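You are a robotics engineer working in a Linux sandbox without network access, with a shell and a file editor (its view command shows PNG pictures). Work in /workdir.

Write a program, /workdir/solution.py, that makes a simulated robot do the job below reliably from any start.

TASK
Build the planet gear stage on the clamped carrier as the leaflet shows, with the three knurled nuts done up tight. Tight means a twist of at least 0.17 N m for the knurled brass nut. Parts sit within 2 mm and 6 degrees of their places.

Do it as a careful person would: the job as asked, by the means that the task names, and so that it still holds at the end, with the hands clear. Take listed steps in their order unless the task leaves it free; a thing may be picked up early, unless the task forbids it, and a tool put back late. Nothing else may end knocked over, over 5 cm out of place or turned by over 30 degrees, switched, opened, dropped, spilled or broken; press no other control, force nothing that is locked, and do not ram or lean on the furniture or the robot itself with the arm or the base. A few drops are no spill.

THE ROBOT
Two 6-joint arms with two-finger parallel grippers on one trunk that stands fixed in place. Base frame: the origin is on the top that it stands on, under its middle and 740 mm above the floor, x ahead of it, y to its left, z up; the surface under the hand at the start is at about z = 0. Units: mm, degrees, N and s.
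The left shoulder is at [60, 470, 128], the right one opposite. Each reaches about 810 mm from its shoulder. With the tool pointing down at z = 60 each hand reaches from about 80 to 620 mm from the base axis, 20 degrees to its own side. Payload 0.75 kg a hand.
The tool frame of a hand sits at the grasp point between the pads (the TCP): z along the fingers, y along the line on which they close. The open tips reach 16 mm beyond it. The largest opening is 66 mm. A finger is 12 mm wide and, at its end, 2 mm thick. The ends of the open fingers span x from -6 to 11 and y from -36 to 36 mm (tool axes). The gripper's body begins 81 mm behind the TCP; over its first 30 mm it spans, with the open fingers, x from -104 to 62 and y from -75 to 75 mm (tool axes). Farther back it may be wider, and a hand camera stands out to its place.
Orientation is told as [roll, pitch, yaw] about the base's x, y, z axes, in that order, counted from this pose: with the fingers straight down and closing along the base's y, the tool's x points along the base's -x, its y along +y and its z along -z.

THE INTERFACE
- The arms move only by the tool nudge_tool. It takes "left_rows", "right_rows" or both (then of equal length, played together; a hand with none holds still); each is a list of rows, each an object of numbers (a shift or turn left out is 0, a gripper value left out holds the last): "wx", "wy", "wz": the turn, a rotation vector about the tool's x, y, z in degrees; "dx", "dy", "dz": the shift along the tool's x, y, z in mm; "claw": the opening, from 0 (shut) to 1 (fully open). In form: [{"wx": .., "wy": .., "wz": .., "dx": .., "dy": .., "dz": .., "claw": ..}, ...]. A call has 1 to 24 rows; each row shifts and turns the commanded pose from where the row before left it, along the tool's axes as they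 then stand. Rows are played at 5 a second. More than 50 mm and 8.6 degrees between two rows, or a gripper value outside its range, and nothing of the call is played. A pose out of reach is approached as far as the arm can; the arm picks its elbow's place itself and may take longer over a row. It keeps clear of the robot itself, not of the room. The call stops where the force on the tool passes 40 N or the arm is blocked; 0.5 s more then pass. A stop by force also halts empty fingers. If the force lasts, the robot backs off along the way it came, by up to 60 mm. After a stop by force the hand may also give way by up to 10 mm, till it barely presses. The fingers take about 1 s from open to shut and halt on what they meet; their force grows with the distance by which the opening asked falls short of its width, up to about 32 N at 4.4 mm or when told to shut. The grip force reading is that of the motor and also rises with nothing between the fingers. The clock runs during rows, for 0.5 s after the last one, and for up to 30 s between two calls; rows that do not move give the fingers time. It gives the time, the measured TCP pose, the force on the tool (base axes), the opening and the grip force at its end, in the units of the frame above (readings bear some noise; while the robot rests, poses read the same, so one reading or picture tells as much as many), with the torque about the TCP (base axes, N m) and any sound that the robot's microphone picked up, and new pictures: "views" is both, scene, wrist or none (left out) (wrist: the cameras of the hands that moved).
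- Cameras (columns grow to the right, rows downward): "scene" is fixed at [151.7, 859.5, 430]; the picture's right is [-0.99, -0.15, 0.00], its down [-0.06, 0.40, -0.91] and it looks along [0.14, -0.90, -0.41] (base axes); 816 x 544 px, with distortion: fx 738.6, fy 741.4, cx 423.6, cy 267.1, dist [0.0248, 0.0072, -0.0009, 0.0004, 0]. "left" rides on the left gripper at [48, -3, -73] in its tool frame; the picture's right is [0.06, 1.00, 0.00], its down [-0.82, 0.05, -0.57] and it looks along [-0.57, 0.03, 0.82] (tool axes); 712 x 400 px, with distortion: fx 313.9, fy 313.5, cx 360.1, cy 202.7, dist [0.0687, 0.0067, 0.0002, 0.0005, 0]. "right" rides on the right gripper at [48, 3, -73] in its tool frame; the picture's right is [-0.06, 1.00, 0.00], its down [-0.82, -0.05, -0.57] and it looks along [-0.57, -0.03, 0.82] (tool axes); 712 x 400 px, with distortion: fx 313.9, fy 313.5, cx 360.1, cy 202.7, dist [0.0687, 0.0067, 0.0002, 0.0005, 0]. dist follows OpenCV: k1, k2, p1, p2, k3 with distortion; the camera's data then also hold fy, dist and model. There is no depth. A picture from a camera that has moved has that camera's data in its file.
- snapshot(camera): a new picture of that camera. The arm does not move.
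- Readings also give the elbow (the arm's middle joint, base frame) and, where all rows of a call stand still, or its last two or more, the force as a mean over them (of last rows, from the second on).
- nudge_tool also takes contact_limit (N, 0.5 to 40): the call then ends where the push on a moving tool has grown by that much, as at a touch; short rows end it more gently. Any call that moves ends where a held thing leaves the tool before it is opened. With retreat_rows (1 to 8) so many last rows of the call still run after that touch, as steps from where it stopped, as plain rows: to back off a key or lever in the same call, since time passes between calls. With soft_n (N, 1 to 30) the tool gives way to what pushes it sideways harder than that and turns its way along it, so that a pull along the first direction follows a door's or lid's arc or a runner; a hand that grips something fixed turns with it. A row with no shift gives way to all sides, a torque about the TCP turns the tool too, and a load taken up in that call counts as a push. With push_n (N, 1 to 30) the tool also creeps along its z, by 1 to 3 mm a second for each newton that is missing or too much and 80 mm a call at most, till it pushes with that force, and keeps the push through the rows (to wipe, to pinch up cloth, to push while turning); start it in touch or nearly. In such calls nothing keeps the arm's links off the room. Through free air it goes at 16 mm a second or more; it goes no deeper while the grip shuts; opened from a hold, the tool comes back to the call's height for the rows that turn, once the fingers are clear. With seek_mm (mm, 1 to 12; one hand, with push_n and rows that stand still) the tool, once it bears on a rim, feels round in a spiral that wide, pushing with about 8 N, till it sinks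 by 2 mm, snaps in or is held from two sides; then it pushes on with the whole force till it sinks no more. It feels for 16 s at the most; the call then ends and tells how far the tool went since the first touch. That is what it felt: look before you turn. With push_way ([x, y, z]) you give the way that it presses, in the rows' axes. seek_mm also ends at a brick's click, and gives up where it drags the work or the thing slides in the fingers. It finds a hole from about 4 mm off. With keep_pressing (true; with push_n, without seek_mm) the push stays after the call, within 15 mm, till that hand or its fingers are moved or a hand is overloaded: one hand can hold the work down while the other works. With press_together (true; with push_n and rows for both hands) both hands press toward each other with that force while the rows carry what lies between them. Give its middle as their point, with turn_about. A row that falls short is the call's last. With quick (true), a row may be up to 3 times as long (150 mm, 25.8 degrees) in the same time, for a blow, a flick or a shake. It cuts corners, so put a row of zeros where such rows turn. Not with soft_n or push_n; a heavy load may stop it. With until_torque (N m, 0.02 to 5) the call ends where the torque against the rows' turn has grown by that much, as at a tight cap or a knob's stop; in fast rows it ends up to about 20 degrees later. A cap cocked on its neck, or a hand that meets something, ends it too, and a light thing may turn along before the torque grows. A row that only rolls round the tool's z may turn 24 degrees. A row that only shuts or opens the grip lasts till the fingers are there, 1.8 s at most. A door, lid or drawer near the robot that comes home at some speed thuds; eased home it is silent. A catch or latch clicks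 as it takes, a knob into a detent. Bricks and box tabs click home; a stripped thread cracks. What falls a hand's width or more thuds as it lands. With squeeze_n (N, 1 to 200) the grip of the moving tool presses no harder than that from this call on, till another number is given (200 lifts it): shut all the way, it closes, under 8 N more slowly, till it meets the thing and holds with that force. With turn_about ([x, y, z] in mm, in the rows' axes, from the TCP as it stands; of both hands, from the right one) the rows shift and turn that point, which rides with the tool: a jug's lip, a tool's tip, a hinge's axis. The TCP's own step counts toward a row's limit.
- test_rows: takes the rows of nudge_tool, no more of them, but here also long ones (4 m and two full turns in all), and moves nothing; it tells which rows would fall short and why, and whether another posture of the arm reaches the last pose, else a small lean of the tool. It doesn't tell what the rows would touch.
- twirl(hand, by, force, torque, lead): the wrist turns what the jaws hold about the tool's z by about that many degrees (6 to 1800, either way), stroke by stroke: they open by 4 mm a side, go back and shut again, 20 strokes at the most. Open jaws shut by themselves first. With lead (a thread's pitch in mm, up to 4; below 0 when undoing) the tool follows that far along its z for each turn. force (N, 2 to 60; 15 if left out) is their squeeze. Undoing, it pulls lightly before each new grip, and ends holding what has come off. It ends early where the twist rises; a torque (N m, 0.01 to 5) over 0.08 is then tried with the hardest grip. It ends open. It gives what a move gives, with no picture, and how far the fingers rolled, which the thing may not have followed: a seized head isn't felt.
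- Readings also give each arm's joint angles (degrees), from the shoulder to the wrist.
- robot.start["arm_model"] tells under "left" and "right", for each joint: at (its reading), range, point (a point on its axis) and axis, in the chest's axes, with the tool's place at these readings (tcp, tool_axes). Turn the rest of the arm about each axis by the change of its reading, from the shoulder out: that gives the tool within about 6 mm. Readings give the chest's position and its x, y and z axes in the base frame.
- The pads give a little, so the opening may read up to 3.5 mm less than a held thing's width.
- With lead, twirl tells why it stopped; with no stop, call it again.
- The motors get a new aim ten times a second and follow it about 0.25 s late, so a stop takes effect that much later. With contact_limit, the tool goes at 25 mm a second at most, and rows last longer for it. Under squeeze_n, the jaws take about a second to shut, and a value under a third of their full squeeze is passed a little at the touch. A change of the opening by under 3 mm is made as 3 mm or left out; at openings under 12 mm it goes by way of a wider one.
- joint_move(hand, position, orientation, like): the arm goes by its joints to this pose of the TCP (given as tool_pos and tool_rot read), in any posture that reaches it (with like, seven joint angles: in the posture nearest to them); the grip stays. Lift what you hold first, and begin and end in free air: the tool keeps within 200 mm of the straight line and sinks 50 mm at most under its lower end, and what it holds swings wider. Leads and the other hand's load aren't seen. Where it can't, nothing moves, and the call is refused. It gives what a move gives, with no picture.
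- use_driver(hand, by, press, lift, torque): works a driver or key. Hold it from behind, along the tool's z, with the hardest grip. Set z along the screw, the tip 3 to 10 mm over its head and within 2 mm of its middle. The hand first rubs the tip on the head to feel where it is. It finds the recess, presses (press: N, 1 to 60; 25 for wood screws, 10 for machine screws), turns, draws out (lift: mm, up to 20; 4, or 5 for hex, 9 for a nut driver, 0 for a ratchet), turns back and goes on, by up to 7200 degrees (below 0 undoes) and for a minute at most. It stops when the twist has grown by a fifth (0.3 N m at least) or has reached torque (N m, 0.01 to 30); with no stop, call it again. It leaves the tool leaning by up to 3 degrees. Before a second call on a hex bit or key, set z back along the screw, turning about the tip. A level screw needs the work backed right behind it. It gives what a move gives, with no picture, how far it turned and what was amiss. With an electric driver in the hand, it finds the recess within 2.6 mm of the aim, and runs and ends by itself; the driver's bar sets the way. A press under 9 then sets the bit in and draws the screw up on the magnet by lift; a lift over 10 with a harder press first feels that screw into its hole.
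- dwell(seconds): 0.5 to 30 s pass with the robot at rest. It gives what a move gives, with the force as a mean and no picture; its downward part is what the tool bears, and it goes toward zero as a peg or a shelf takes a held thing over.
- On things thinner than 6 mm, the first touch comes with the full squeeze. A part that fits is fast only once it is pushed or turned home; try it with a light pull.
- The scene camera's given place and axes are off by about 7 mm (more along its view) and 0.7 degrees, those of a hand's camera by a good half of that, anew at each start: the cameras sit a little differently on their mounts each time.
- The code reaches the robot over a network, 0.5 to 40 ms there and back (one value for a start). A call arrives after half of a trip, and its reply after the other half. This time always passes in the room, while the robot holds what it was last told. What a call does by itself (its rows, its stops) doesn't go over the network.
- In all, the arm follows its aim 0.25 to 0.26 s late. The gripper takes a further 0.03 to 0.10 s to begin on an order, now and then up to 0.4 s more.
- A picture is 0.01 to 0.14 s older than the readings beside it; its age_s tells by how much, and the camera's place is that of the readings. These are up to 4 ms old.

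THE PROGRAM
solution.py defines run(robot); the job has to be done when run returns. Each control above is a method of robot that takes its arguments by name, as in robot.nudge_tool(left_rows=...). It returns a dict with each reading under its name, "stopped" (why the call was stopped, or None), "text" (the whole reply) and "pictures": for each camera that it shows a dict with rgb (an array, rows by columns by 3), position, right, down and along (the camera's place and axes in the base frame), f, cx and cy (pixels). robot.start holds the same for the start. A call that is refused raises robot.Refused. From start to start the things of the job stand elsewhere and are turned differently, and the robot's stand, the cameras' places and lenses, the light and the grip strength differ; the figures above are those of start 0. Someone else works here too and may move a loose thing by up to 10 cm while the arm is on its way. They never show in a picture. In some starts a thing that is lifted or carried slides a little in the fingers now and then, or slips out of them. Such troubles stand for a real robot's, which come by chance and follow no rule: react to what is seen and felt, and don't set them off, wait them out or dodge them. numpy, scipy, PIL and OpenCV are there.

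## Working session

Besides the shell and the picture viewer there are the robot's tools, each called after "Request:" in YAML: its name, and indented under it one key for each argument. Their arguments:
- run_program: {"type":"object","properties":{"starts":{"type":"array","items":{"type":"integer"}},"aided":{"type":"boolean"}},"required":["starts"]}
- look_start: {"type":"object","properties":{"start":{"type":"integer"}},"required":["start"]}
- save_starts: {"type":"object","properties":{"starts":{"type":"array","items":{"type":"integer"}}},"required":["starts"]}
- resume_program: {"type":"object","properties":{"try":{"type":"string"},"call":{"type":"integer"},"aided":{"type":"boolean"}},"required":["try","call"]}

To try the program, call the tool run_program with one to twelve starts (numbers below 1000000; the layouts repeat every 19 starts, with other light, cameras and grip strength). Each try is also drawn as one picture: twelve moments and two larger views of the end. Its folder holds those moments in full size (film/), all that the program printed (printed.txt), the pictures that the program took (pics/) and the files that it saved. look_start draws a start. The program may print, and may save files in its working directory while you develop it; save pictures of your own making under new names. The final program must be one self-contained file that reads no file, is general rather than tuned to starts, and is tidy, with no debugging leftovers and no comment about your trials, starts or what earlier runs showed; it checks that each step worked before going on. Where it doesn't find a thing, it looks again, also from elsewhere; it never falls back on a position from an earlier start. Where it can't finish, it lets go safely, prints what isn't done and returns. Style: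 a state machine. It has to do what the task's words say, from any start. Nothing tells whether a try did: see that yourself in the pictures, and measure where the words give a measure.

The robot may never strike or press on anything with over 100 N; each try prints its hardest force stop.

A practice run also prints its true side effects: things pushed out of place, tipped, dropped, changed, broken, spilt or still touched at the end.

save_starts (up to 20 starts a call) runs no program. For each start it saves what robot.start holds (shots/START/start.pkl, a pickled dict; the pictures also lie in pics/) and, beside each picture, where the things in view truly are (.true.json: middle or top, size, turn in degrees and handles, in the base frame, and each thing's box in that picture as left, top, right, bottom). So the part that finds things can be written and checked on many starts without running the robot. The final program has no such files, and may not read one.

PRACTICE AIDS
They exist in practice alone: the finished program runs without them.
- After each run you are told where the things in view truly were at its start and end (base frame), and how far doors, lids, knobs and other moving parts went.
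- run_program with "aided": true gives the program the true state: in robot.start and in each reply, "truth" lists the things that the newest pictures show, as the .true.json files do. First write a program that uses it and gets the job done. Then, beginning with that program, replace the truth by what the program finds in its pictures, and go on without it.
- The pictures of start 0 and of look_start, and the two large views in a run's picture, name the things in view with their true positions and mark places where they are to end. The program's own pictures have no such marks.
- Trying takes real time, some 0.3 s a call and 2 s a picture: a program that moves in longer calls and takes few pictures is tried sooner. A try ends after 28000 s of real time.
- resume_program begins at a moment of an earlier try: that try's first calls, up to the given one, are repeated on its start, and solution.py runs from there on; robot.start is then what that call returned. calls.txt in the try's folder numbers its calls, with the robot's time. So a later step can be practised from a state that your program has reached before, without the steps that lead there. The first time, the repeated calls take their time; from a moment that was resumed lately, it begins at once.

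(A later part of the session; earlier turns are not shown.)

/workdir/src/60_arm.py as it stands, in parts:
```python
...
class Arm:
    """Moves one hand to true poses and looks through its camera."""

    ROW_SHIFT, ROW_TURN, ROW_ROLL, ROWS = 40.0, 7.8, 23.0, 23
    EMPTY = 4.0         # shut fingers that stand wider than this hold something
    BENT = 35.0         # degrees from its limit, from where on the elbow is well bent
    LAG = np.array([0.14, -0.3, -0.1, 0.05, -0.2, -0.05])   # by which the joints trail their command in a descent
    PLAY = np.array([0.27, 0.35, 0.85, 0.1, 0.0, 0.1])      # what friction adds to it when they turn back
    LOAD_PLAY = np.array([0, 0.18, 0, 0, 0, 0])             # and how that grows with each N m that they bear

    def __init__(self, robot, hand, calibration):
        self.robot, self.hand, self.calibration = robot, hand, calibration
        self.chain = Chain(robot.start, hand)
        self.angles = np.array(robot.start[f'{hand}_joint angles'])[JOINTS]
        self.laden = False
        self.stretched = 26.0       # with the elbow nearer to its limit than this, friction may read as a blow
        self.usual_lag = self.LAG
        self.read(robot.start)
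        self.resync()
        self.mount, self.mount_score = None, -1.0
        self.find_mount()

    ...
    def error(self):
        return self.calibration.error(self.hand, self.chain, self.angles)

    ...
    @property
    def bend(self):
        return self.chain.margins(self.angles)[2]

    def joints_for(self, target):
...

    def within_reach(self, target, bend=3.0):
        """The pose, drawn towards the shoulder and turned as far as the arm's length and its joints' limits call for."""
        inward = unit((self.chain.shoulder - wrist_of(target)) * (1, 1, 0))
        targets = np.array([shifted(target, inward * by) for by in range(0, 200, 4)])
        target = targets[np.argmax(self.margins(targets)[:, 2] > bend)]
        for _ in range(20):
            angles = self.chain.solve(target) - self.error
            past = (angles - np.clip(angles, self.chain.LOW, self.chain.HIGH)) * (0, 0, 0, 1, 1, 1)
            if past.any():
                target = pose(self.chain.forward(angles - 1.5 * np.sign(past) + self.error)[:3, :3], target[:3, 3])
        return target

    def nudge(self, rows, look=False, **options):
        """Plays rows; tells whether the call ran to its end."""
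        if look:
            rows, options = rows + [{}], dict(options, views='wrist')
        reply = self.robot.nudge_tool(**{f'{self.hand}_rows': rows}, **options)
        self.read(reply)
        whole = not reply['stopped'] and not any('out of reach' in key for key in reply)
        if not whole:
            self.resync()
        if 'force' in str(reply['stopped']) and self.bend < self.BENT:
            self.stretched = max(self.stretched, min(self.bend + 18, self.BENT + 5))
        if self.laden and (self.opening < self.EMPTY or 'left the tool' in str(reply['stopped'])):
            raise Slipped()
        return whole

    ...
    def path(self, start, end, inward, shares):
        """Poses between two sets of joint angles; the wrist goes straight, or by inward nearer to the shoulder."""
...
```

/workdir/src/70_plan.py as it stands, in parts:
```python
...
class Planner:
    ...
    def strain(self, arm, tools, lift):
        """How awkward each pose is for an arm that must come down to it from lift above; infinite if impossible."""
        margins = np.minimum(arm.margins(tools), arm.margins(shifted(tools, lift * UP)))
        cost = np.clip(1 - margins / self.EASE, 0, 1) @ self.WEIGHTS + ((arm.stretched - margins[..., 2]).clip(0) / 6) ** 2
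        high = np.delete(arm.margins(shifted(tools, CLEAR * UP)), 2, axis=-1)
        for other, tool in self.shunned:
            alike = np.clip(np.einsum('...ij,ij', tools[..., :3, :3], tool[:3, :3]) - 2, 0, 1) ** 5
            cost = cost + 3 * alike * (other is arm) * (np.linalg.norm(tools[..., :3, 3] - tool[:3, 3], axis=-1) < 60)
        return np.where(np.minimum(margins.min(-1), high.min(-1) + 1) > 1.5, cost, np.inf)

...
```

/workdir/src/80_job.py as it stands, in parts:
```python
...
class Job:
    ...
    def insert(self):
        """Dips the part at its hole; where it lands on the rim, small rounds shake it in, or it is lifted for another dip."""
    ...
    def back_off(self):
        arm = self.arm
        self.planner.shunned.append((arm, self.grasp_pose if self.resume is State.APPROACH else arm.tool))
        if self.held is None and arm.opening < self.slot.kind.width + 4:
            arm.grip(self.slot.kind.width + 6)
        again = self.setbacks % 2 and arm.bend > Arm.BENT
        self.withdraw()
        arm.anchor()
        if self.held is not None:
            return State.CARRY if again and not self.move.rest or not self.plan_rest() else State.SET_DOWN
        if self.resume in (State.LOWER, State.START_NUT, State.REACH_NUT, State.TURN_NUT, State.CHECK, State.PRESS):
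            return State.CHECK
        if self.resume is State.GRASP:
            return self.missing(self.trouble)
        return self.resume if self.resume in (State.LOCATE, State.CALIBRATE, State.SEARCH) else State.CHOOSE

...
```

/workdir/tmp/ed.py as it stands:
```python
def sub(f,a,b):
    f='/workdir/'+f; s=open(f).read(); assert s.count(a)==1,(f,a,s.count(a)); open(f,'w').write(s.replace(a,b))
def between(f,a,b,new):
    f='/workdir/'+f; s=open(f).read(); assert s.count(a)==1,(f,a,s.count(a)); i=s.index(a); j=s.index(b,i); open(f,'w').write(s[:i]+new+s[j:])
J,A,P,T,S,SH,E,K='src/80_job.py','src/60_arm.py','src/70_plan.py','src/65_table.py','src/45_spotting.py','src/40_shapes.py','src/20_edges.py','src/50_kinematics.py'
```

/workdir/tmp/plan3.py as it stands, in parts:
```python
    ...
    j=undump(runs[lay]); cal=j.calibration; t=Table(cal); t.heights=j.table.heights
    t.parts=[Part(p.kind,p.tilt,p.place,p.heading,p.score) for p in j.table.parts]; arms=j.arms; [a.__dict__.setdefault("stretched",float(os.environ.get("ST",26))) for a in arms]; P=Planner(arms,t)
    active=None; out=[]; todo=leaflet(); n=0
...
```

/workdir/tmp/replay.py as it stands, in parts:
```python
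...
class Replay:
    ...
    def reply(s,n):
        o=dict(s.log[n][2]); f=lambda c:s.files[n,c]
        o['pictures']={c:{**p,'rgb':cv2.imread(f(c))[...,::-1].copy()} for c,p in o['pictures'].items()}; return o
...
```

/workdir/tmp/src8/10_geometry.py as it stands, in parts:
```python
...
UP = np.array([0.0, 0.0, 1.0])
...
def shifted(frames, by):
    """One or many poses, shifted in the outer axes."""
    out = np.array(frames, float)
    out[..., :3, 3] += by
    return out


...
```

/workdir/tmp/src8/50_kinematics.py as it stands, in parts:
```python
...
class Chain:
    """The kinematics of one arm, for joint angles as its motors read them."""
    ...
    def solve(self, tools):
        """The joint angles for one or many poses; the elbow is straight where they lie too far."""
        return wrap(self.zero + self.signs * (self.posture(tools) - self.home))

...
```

View /workdir/tmp/m042.png

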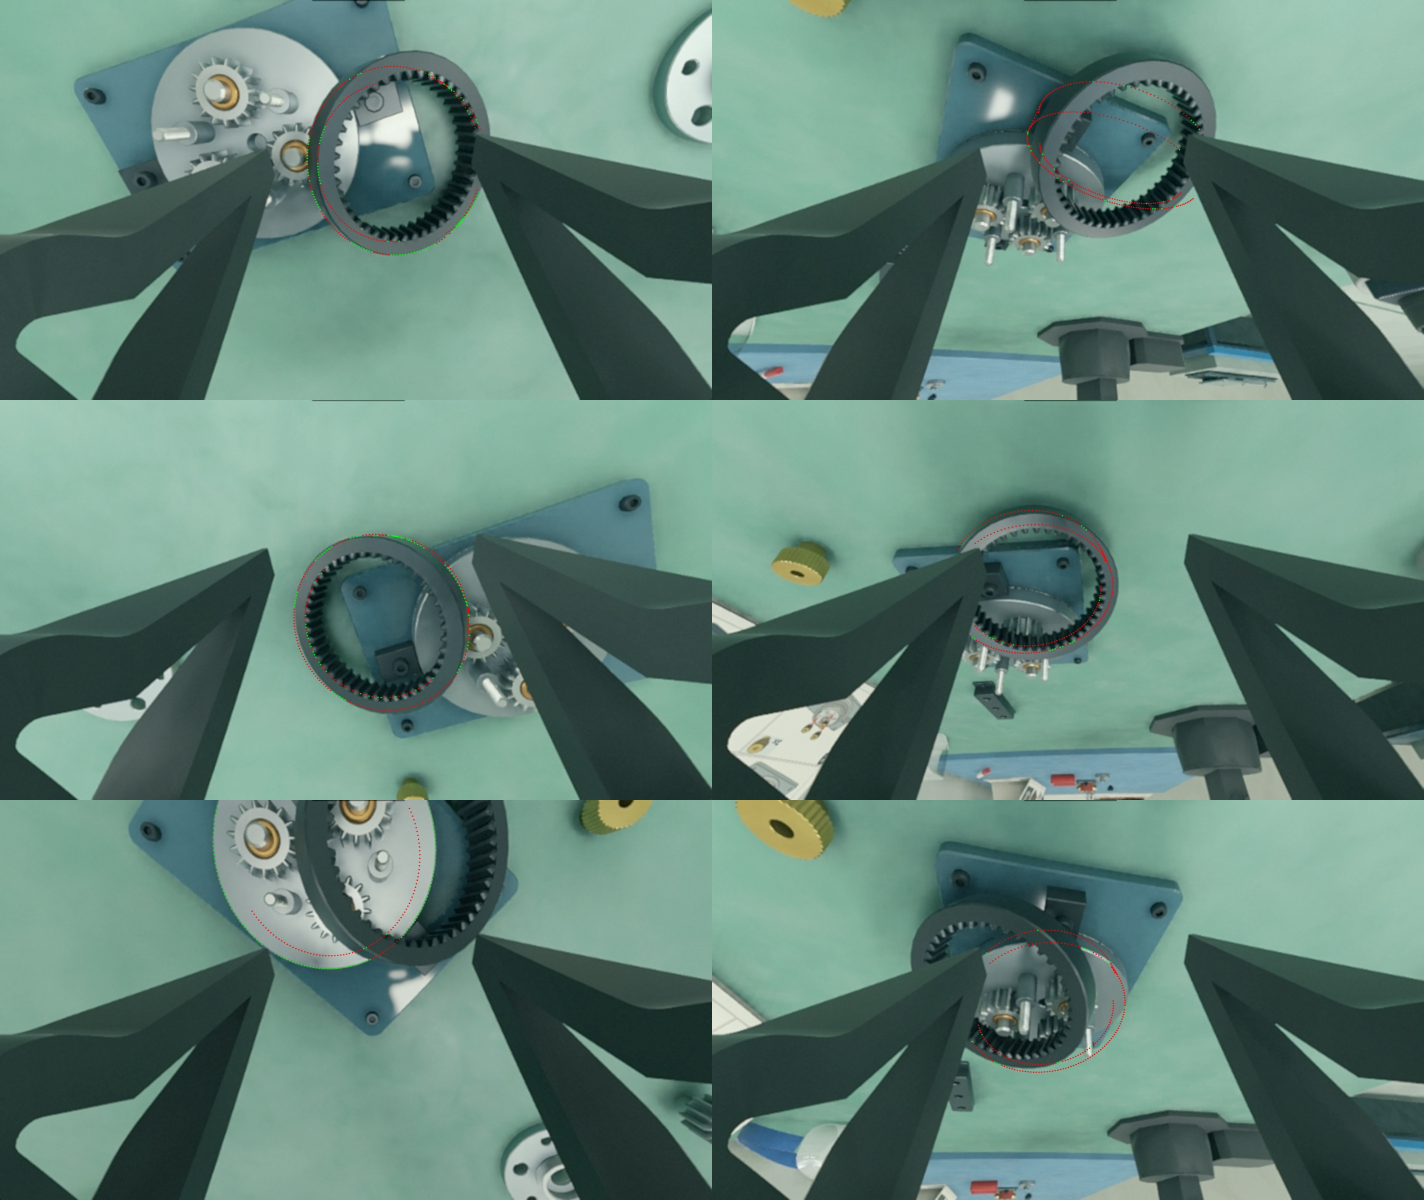

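```bash
cd /workdir; cat > tmp/e2.py <<'E'
import sys; sys.path.insert(0,'tmp')
from ed import *
sub(A,"""    BENT = 35.0         # degrees from its limit, from where on the elbow is well bent
""","""    BENT = 55.0         # the elbow's angle from which on the arm is not stretched
""")
sub(A,"""        self.stretched = 26.0       # with the elbow nearer to its limit than this, friction may read as a blow
""","""        self.least_bend = 46.0      # with the elbow straighter than this, the joints' friction may read as a blow
""")
sub(A,"""target, bend=3.0):""","""target, bend=Chain.LOW[2] + 3):""")
sub(A,"""self.margins(targets)[:, 2] > bend)]""","""self.chain.solve(targets)[:, 2] - self.error[2] > bend)]""")
sub(A,"""        if 'force' in str(reply['stopped']) and self.bend < self.BENT:
            self.stretched = max(self.stretched, min(self.bend + 18, self.BENT + 5))
""","""        if 'force' in str(reply['stopped']) and self.stretched:
            self.least_bend = max(self.least_bend, self.BENT + 3)
""")
sub(A,"""    def bend(self):
        return self.chain.margins(self.angles)[2]
""","""    def stretched(self):
        return self.angles[2] < self.BENT
""")
sub(P,"""        margins = np.minimum(arm.margins(tools), arm.margins(shifted(tools, lift * UP)))
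        cost = np.clip(1 - margins / self.EASE, 0, 1) @ self.WEIGHTS + ((arm.stretched - margins[..., 2]).clip(0) / 6) ** 2
""","""        lifted = arm.chain.solve(shifted(tools, lift * UP)) - arm.error
        margins = np.minimum(arm.margins(tools), arm.chain.margins(lifted))
        cost = np.clip(1 - margins / self.EASE, 0, 1) @ self.WEIGHTS + ((arm.least_bend - lifted[..., 2]).clip(0) / 6) ** 2
""")
sub(J,"""arm.bend > Arm.BENT""","""not arm.stretched""")
E
python tmp/e2.py; sed -i 's/setdefault("stretched",float(os.environ.get("ST",26)))/setdefault("least_bend",float(os.environ.get("ST",46)))/' tmp/plan3.py
(ST=58 timeout 200 python tmp/plan3.py src 0 1 > tmp/p9c.txt 2>&1 &) ; sed -n 60,135p src/40_shapes.py; cat src/20_edges.py | sed -n 95,260p; ls tmp/*.py | tr '\n' ' '; grep -l "EXAMINED \(ring\|plate\)" runs/*/out.txt
```

```text
    tilts: tuple = (0,)     # how it can rest on the table
    period: float = 0       # the turn after which it fits again; 0 if any turn will do
    chamfer: float = 0      # at both its ends

    @property
    def height(self):
        return self.profile[-1][2]

    @property
    def radius(self):
        return max(radius for radius, _, _ in self.profile)

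    @property
    def area(self):
        """About how much of the table it covers when it has fallen."""
        side = sum(2 * radius * (z1 - z0) for radius, z0, z1 in self.profile)
        return side if self.height > self.radius else np.pi * (self.radius ** 2 - self.bore ** 2)

    @property
    def grey(self):
        return self.colour in (STEEL, DARK_STEEL)

    @property
    def broad(self):
        return self.radius > 30

    @property
    def reversible(self):
        return len(self.profile) == 1

    @cached_property
    def outline(self):
        """Its plain edges: good from any side or, for a broad part, at any turn."""
        if self.broad:
            return Shape([rim for rim in self.shape.rims if not any(rim[:2])], self.shape.sides, (), self.shape.tubes)
        body = [(radius, max(z0, self.chamfer), min(z1, self.height - self.chamfer)) for radius, z0, z1 in self.profile]
        rims = [(radius, z, ALL, 0.7) for radius, *ends in body for z in ends]
        if self.bore or self.chamfer:
            rims += [(self.bore or body[0][0] - self.chamfer, z, ALL, 1) for z in (0, self.height)]
        return turned(rims, [(radius, z0 + 0.5, z1 - 0.5, 1) for radius, z0, z1 in body if z1 - z0 > 4],
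                      [(self.bore and self.bore + 0.3, radius - 0.2, z0 + 0.2, z1 - 0.2) for radius, z0, z1 in body])

    @cached_property
    def hoops(self):
        """Points round both ends of each cylinder."""
        return np.array([hoop(radius, z0) + hoop(radius, z1) for radius, z0, z1 in self.profile])

    def rest(self, tilt):
        """Its pose when it rests with its middle over the origin and its top end tilted towards x."""
        frame = pose(rot([0, tilt, 0])) @ pose(None, [0, 0, -self.height / 2])
        return shifted(frame, -UP * apply(frame, self.hoops)[..., 2].min())


PIN = Kind('pin', STEEL, ((5, 0, 39),), 0,
           turned([(3.8, 39, ALL, 1), (4.96, 37.7, NEAR, 1), (4.92, 0.5, NEAR, 0.7)], [(4.92, 2, 37, 0.7)],
                  [(0, 3.5, 0, 38.5), (0, 4.7, 2, 37)]), 10, 14, 0, (0, 90), chamfer=1.25)
BUSH = Kind('bush', BRONZE, ((10.9, 0, 2), (7.45, 2, 19)), 5.2,
            turned([(10.8, 1.6, ALL, 1), (7.42, 1.8, NEAR, 0.5), (6.85, 19, ALL, 0.7), (5.17, 18.9, ALL, 1)],
                   [(7.42, 3, 18, 1)], [(5.5, 7.1, 1, 18.3), (5.5, 10.3, 0, 1.2)]), 15, 10, 12, (0, 101, 180))
PLANET = Kind('planet', STEEL, ((16.2, 0, 16),), 8,
              turned([(12.58, 16, ALL, 1), (8.37, 16, NEAR, 1), (7.6, 15, FAR, 1), (7.85, 0, FAR, 0.4)], [],
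                     [(8.6, 12, 0, 15.7), (8.6, 15, 1, 13)]), 33, 10, 19, (0, 90))
RING = Kind('ring', DARK_STEEL, ((52.4, 0, 18),), 40.5,
            turned([(52.35, 18, ALL, 1), (52.3, 0, NEAR, 1), (44.3, 18, FAR, 0.3)], [(52.35, 1, 17, 1)],
                   [(45, 51.5, 0, 17.2), (41, 46, 1, 15)]), 12.5, 9, 0)
RING_TOP = turned([(52.35, 18, ALL, 1), (44.3, 18, ALL, 2.5)], [], [])
SUN = Kind('sun', STEEL, ((5, 0, 10), (13, 10, 26.5), (7, 26.5, 38.5), (5, 38.5, 54)), 0,
           turned([(3.75, 54, ALL, 1), (4.96, 52.5, NEAR, 1), (7.0, 38.6, ALL, 1), (9.47, 26.8, ALL, 1),
                   (6.92, 26.8, NEAR, 1)], [(4.96, 40, 52, 0.7), (6.92, 28, 37, 0.7)],
                  [(0, 3.5, 0, 53.5), (0, 4.7, 0, 52), (0, 6.7, 10, 38), (0, 9.2, 10, 26.3), (0, 12, 11, 24)]),
           10, 12, 0, (0, 90, 107), chamfer=1.25)
PLATE = Kind('plate', STEEL, ((37.8, 0, 8), (16.3, 8, 17)), 7.1,
             turned([(37.65, 8, ALL, 1), (37.8, 0, NEAR, 0.4), (16.4, 17, ALL, 0.7), (13.4, 16, ALL, 0.7),
                     (16.15, 8, NEAR, 0.7), (7.13, 9, ALL, 1)], [(16.15, 9, 16, 0.7)],
                    [(14, 15.7, 7, 16.5), (7.6, 37.2, 0, 7.6)])
             + Shape([(*polar(PIN_CIRCLE, angle), 5.4, 8, ALL, 1.5) for angle in PIN_ANGLES]

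class View:
    """A picture, the pose of its camera, and the pixels that the fingers leave free."""

    def __init__(self, picture):
        self.rgb = picture['rgb'].astype(np.float32)
        self.focal = np.array([picture['f'], picture.get('fy', picture['f'])])
        self.centre = np.array([picture['cx'], picture['cy']])
        self.dist = np.array(picture.get('dist', np.zeros(5)), float)
        axes = np.array([picture['right'], picture['down'], picture['along']]).T
        self.camera = pose(Rotation.from_matrix(axes).as_matrix(), picture['position'])
        self.free = np.ones(self.rgb.shape[:2], bool)
        self.smooth = cv2.GaussianBlur(self.rgb, (0, 0), 0.7)

    @property
    def eye(self):
        return self.camera[:3, 3]

    def without(self, mask):
        """The same view with fewer free pixels."""
        view = copy(self)
        view.tint, view.free = self.tint, self.free & ~mask
        return view

    def project(self, points):
        local = apply(inverse(self.camera), points)
        flat = local[..., :2] / np.maximum(local[..., 2:], 1.0)
        x, y = flat[..., 0], flat[..., 1]
        r2 = np.minimum(x * x + y * y, 4.0)
        k1, k2, p1, p2, k3 = self.dist
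        gain = 1 + r2 * (k1 + r2 * (k2 + r2 * k3))
        bent = np.stack([x * gain + 2 * p1 * x * y + p2 * (r2 + 2 * x * x),
                         y * gain + 2 * p2 * x * y + p1 * (r2 + 2 * y * y)], -1)
        return bent * self.focal + self.centre

    def rays(self, pixels):
        lens = np.array([[self.focal[0], 0, self.centre[0]], [0, self.focal[1], self.centre[1]], [0, 0, 1]])
        flat = cv2.undistortPoints(np.array(pixels, float).reshape(-1, 1, 2), lens, self.dist).reshape(-1, 2)
        return np.c_[flat, np.ones(len(flat))] @ self.camera[:3, :3].T

    def on_level(self, pixels, z):
        """Where the rays through the pixels meet the level z."""
        rays = self.rays(pixels)
        return self.eye + rays * ((z - self.eye[2]) / np.minimum(rays[:, 2:], -0.05))

    def shows(self, pixels, border=3):
        height, width = self.free.shape
        u, v = np.round(pixels).astype(int).T
        inside = (u >= border) & (u < width - border) & (v >= border) & (v < height - border)
        return inside & self.free[np.clip(v, 0, height - 1), np.clip(u, 0, width - 1)]

    def edges(self, shape, frame, cover=(), pitch=3.0):
        """The shape's visible edge points, their tangents and weights, about pitch pixels apart.

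        cover lists the (shape, pose) pairs of other things that may be in the way.
        """
        eye = apply(inverse(frame), self.eye)
        points, tangents, weights = shape.samples(eye, pitch * norm(eye) / self.focal[0])
        world = apply(frame, points)
        keep = self.shows(self.project(world))
        keep[keep] = ~shape.hides(points[keep], eye)
        for other, other_frame in cover:
            back = inverse(other_frame)
            keep[keep] = ~other.hides(apply(back, world[keep]), apply(back, self.eye), 0.7)
        return points[keep], tangents[keep], weights[keep]

    def normals(self, frame, points, tangents):
        """The pixels of edge points and the edges' normals there."""
        pixels = self.project(apply(frame, points))
        along = unit(self.project(apply(frame, points + 0.1 * tangents)) - pixels)
        return pixels, along[:, ::-1] * (1, -1)

    def nearest_edges(self, pixels, normals, reach):
        """Offset along each normal to the likeliest edge within reach, and that edge's contrast."""
        offsets = np.arange(-np.ceil(reach) - 1, np.ceil(reach) + 1.1, 0.5)
        grid = (pixels[:, None] + offsets[:, None] * normals[:, None]).astype(np.float32)
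        aside = (0.8 * normals[:, None, ::-1] * (1, -1)).astype(np.float32)
        profile = sum(cv2.remap(self.smooth, grid + side * aside, None, cv2.INTER_CUBIC,
                                borderMode=cv2.BORDER_REPLICATE) for side in (-1, 1)) / 2
        slope = np.linalg.norm(profile[:, 2:] - profile[:, :-2], axis=2)
        before, here, after = slope[:, :-2], slope[:, 1:-1], slope[:, 2:]
        contrast = here / (profile[:, 2:-2].mean(2) + 40)
        merit = np.sqrt(contrast) * np.exp(-(offsets[2:-2] / reach) ** 2) * (here >= before) * (here > after)
        at = np.arange(len(pixels)), merit.argmax(1)
        fine = 0.25 * (before[at] - after[at]) / np.minimum(before[at] - 2 * here[at] + after[at], -1e-6)
        return offsets[2:-2][at[1]] + np.clip(fine, -0.25, 0.25), contrast[at] * (merit[at] > 0)

    def match(self, frame, points, tangents, weights, reach):
        """Offsets to the picture's edges, their robust weights, and their rates of change with a step."""
        pixels, normals = self.normals(frame, points, tangents)
        offsets, contrast = self.nearest_edges(pixels, normals, reach)
        trust = weights * np.clip(contrast / 0.08 - 0.25, 0, 1) / (1 + (offsets / (0.4 * reach)) ** 2) ** 2
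        world = apply(frame, points)
        shift = np.stack([((self.project(world + 0.1 * axis) - pixels) * normals).sum(1) * 10
                          for axis in np.eye(3)], 1)
        return offsets, trust, np.c_[shift, np.radians(np.cross(world - frame[:3, 3], shift))]

    def fit(self, shape, frame, spread, cover=(), reaches=(4, 3, 2, 1.5, 1.5), prior=None):
        """Pose of the shape that lays its edges on the picture's, starting at frame.

        spread gives how far the pose may lie from the prior (frame, if left out): six standard
        deviations or their covariance.
        """
        prior = frame if prior is None else prior
        spread = np.asarray(spread, float)
        stiffness = np.linalg.inv(spread if spread.ndim == 2 else np.diag(spread ** 2))
        for reach in reaches:
            points, tangents, weights = self.edges(shape, frame, cover)
            if len(points) < 8:
                return Fit(frame, 0.0, len(points), np.zeros((6, 6)))
            for _ in range(2):
                offsets, trust, rates = self.match(frame, points, tangents, weights, reach)
                weighted = rates.T * trust * (1.5 / reach) ** 2
                info = weighted @ rates
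                pull = weighted @ offsets + stiffness @ step_between(frame, prior)
                frame = stepped(frame, np.linalg.solve(info + stiffness, pull))
        return Fit(frame, float(trust.sum() / weights.sum()), len(points), info)

    def find(self, shape, frame, spread, cover=()):
        """Like fit, for a shape that may lie many pixels from where frame puts it."""
        sight = unit(frame[:3, 3] - self.eye)
        deep = np.sqrt(sight @ spread[:3, :3] @ sight)
        radius = 2 + 3 * np.sqrt(np.linalg.eigvalsh(spread[:3, :3])[-1])
        starts = [self.search(shape, shifted(frame, depth * sight), radius, cover)
                  for depth in ((-1.3 * deep, 0, 1.3 * deep) if deep > 4 else (0,))]
        if abs(self.project(starts[0][:3, 3]) - self.project(frame[:3, 3])).max() > 2:
            starts.append(frame)
        reaches = (9, 7, 5, 4, 3, 2, 2) if radius > 12 else (5, 3, 2, 2)
        return max((self.fit(shape, start, spread, cover, reaches, frame) for start in starts), key=SCORE)

    def search(self, shape, frame, radius, cover=()):
        """The frame, shifted across the line of sight by up to radius mm to where its edges fit best."""
        points, tangents, weights = self.edges(shape, frame, cover, pitch=4.0)
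        if len(points) < 8:
            return frame
        middle = apply(frame, points.mean(0))
        depth = (middle - self.eye) @ self.camera[:3, 2]
        span = int(np.ceil(radius * self.focal[0] / depth))
        pixels, normals = self.normals(frame, points, tangents)
        ways = np.round(bearing_of(normals.T) / 22.5).astype(int) % 8
        maps = np.pad(self.edge_maps, ((0, 0), (span, span), (span, span)), constant_values=0.15)
        votes = np.zeros((2 * span + 1, 2 * span + 1), np.float32)
        for (u, v), way, weight in zip(np.round(pixels).astype(int), ways, weights):
            votes += weight * maps[way, v:v + 2 * span + 1, u:u + 2 * span + 1]
        best = np.array(np.unravel_index(votes.argmax(), votes.shape))[::-1] - span
        return shifted(frame, self.eye + depth * self.rays(self.project(middle) + best)[0] - middle)

    @cached_property
    def edge_maps(self):
        """For eight directions, how clearly each pixel lies on an edge across that direction."""
        image = cv2.GaussianBlur(self.rgb, (0, 0), 1.2)
        light = image.mean(2, keepdims=True) + 40
        gx, gy = (cv2.Sobel(image, -1, *order, scale=0.125) / light for order in ((1, 0), (0, 1)))
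        xx, xy, yy = (gx * gx).sum(2), (gx * gy).sum(2), (gy * gy).sum(2)
        total = xx + yy + 1e-9
        strength = np.clip(np.sqrt(total) / 0.08 - 0.15, 0, 1)
        maps = []
        for way in range(8):
            c, s = polar(1, 22.5 * way).astype(np.float32)
            maps.append(np.where(self.free, strength * ((c * c * xx + 2 * c * s * xy + s * s * yy) / total) ** 3, 0.15))
        return np.array(maps, np.float32)

    @cached_property
    def cast(self):
        """Redness, blueness and brightness (logarithms), each counted from that of the green table."""
        logs = np.log(cv2.GaussianBlur(self.rgb, (0, 0), 1.0) + 4)
tmp/arm1.py tmp/arm2.py tmp/ba0.py tmp/brief.py tmp/bundle.py tmp/cap.py tmp/car.py tmp/car2.py tmp/car3.py tmp/car4.py tmp/car5.py tmp/ck.py tmp/col.py tmp/cover.py tmp/crops.py tmp/data.py tmp/det.py tmp/detrep.py tmp/detshow.py tmp/e1.py tmp/e10.py tmp/e11.py tmp/e12.py tmp/e13.py tmp/e2.py tmp/e3.py tmp/e4.py tmp/e5.py tmp/e6.py tmp/e7.py tmp/e8.py tmp/e9.py tmp/eb.py tmp/ed.py tmp/ekf.py tmp/fd.py tmp/fing.py tmp/fing2.py tmp/gos.py tmp/hr.py tmp/hr2.py tmp/hs.py tmp/kin1.py tmp/kp.py tmp/lagfit.py tmp/lagplot.py tmp/lay.py tmp/lg.py tmp/lh.py tmp/lib.py tmp/ly.py tmp/ly2.py tmp/mkex.py tmp/mkex2.py tmp/mont.py tmp/nut.py tmp/oom.py tmp/parts.py tmp/plan.py tmp/plan2.py tmp/plan3.py tmp/push.py tmp/pz.py tmp/rc.py tmp/replay.py tmp/rf.py tmp/rf2.py tmp/ring.py tmp/ring2.py tmp/ring3.py tmp/sl.py tmp/st.py tmp/st2.py tmp/st3.py tmp/st4.py tmp/stops.py tmp/sum.py tmp/sv.py tmp/t1.py tmp/t10.py tmp/t11.py tmp/t12.py tmp/t13.py tmp/t14.py tmp/t2.py tmp/t3.py tmp/t4.py tmp/t5.py tmp/t6.py tmp/t7.py tmp/t8.py tmp/t9.py tmp/tot.py tmp/tot2.py tmp/trail.py tmp/trail2.py tmp/trail3.py tmp/trail4.py tmp/trail5.py tmp/v1.py tmp/v2.py tmp/v3.py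 tmp/vw.py runs/020_start116/out.txt
runs/020_start119/out.txt
runs/024_start145/out.txt
runs/027_start145/out.txt
runs/028_start119/out.txt
runs/029_start116/out.txt
runs/032_start164/out.txt
runs/033_start170/out.txt
runs/042_start216/out.txt
```

```bash
cd /workdir; cat tmp/eb.py tmp/lib.py | head -60; grep -n "def settle" -A28 src/45_spotting.py; ls runs/042_start216/vw | tr '\n' ' '; cat tmp/p9c.txt | cut -c1-420
```

```text
from ck import *
import re,time
def cases():
    for run in sorted(os.path.basename(d) for d in glob.glob('/workdir/runs/02*')):
        if not os.path.exists(f'/workdir/runs/{run}/vw'): continue
        fs=sorted(int(f[-8:-4]) for f in glob.glob(f'/workdir/runs/{run}/vw/*.pkl'))
        for l in open(f'/workdir/runs/{run}/out.txt'):
            m=re.match(r'(\d+) \d+s   EXAMINED (ring|plate)',l)
            if m: n=int(m[1]); yield run,fs[fs.index(n)-1],n,m[2]
def leadof(V,k):
    v=V[0]; d=v.e['tool'][:3,:3]@GAZE; p=v.eye+200*d; return Part(k,0,p[:2])
if __name__=='__main__':
  for i,(run,a,b,name) in enumerate(cases()):
    if i%2!=int(sys.argv[1]): continue
    V=[vw(run,a),vw(run,b)]; lead=leadof(V,K[name]); t0=time.time(); p=examine_broad(V,lead)
    T=[x for v in V for x in v.e['truth'] if NAMES.get(x['name'])==name and norm(x['centre'][:2]-lead.place)<75]
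    print(name,'T' if T else 'F','%.2f'%p.score,'cant %.0f l%.0f'%(norm(p.cant),p.level),run[2]+run[-3:],b,'%s t%d d%.0f'%((p.middle[:3,3]-T[0]['centre']).round(),T[0]['tilt'],norm(T[0]['centre'][:2]-lead.place)) if T else p.place.round(),'%.0fs'%(time.time()-t0),flush=True)
import glob,sys
for _f in sorted(glob.glob('/workdir/src/[0-9]*.py')): exec(compile(open(_f).read(),_f,'exec'))
from lg import load
from mont import mont
np.set_printoptions(precision=2,suppress=True,linewidth=200)
def overlay(view,items,box=None,zoom=3,gam=.8):
    """items: (shape,frame,cover)"""
    pts=[]
    for it in items:
        p,t,w=view.edges(*it)
        if len(p)==0: pts.append((np.zeros((0,2)),[])); continue
        off,tr,_=view.match(it[1],p,t,w,1.5); pts.append((view.project(apply(it[1],p)),tr/w))
    if box is None:
        a=np.vstack([p for p,_ in pts]); box=np.r_[a.min(0)-8,a.max(0)+8]
    u0,v0,u1,v1=box
    if zoom>20: zoom=zoom/max(u1-u0,v1-v0)
    M=np.array([[zoom,0,-u0*zoom],[0,zoom,-v0*zoom]],float)
    im=cv2.warpAffine(view.rgb[...,::-1].copy(),M,(int((u1-u0)*zoom),int((v1-v0)*zoom)),flags=cv2.INTER_CUBIC)
    im=(255*(np.clip(im,0,255)/255)**gam).astype(np.uint8)
    for p,tr in pts:
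        for (u,v),t in zip(p,tr): cv2.circle(im,(int((u-u0)*zoom*16),int((v-v0)*zoom*16)),14,(0,255,0) if t>.4 else (0,0,255),-1,cv2.LINE_AA,4)
    return im
146:def settle(view, part, leeway):
147-    """Shifts and turns the part on the table to where it fits the picture; scores it, and gives the fit's own score.
148-
149-    The shiny sides of a lying part mirror the table, so it goes by its colour; a standing one goes by its edges.
150-    """
151-    if part.lying:
152-        for step in (12, 6, 3):
153-            fit = max((matched(view, replace(part, heading=part.heading + turn), leeway) for turn in (0, -step, step)), key=SCORE)
154-            part.place, part.heading = fit.place, fit.heading
155-        part.score = fit.score * agreement(view, part)
156-        return fit.score
157-    starts = [view.search(part.shape, part.middle @ upright(0, 0, 0, turn), 1.5 * leeway)
158-              for turn in np.arange(0, part.period or 1, 10)]
159-    fit = max((view.fit(part.shape, start, [leeway, leeway, 2, 1, 1, 3], reaches=(3, 2, 2)) for start in starts), key=SCORE)
160-    if part.perched:
161-        fit = max(fit, view.find(part.shape, fit.pose, np.diag(np.square([4, 4, 4, 3, 3, 3]))), key=SCORE)
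162-        part.perch(fit.pose)
163-    else:
164-        part.place = view.on_level(view.project(fit.pose[:3, 3]), part.middle[2, 3])[0, :2]
165-        part.face(fit.pose)
166-    part.score = np.sqrt(fit.score) * agreement(view, part)
167-    return fit.score
168-
169-
170-def examine(views, lead):
171-    """How a stray part rests, by a view from above and one from the side."""
172-    options = []
173-    for tilt in lead.kind.tilts:
174-        option = aligned(views[0], replace(lead, tilt=tilt), 25)
0199.pkl 0201.pkl 0203.pkl 0205.pkl 0207.pkl 0209.pkl 0211.pkl 0212.pkl 0213.pkl 0266.pkl 0268.pkl 0270.pkl 0271.pkl 0272.pkl 0273.pkl 0274.pkl 0275.pkl 0277.pkl 0278.pkl 0280.pkl 0282.pkl 0285.pkl 0286.pkl 0287.pkl 0289.pkl 0291.pkl 0294.pkl 0296.pkl 0298.pkl 0301.pkl 0304.pkl 0306.pkl 0309.pkl 0312.pkl 0314.pkl 0316.pkl 0317.pkl 0318.pkl 0319.pkl 0321.pkl 0323.pkl 0325.pkl 0326.pkl 0327.pkl 0328.pkl 0329.pkl 0330.pkl 0331.pkl 0332.pkl 0333.pkl 0334.pkl 0335.pkl 0337.pkl 0338.pkl 0339.pkl 0341.pkl 0344.pkl 0347.pkl 0349.pkl 0352.pkl 0355.pkl 0358.pkl 0360.pkl 0362.pkl 0363.pkl 0364.pkl 0366.pkl 0367.pkl 0369.pkl 0371.pkl 0373.pkl 0375.pkl 0377.pkl 0379.pkl 0381.pkl 
```

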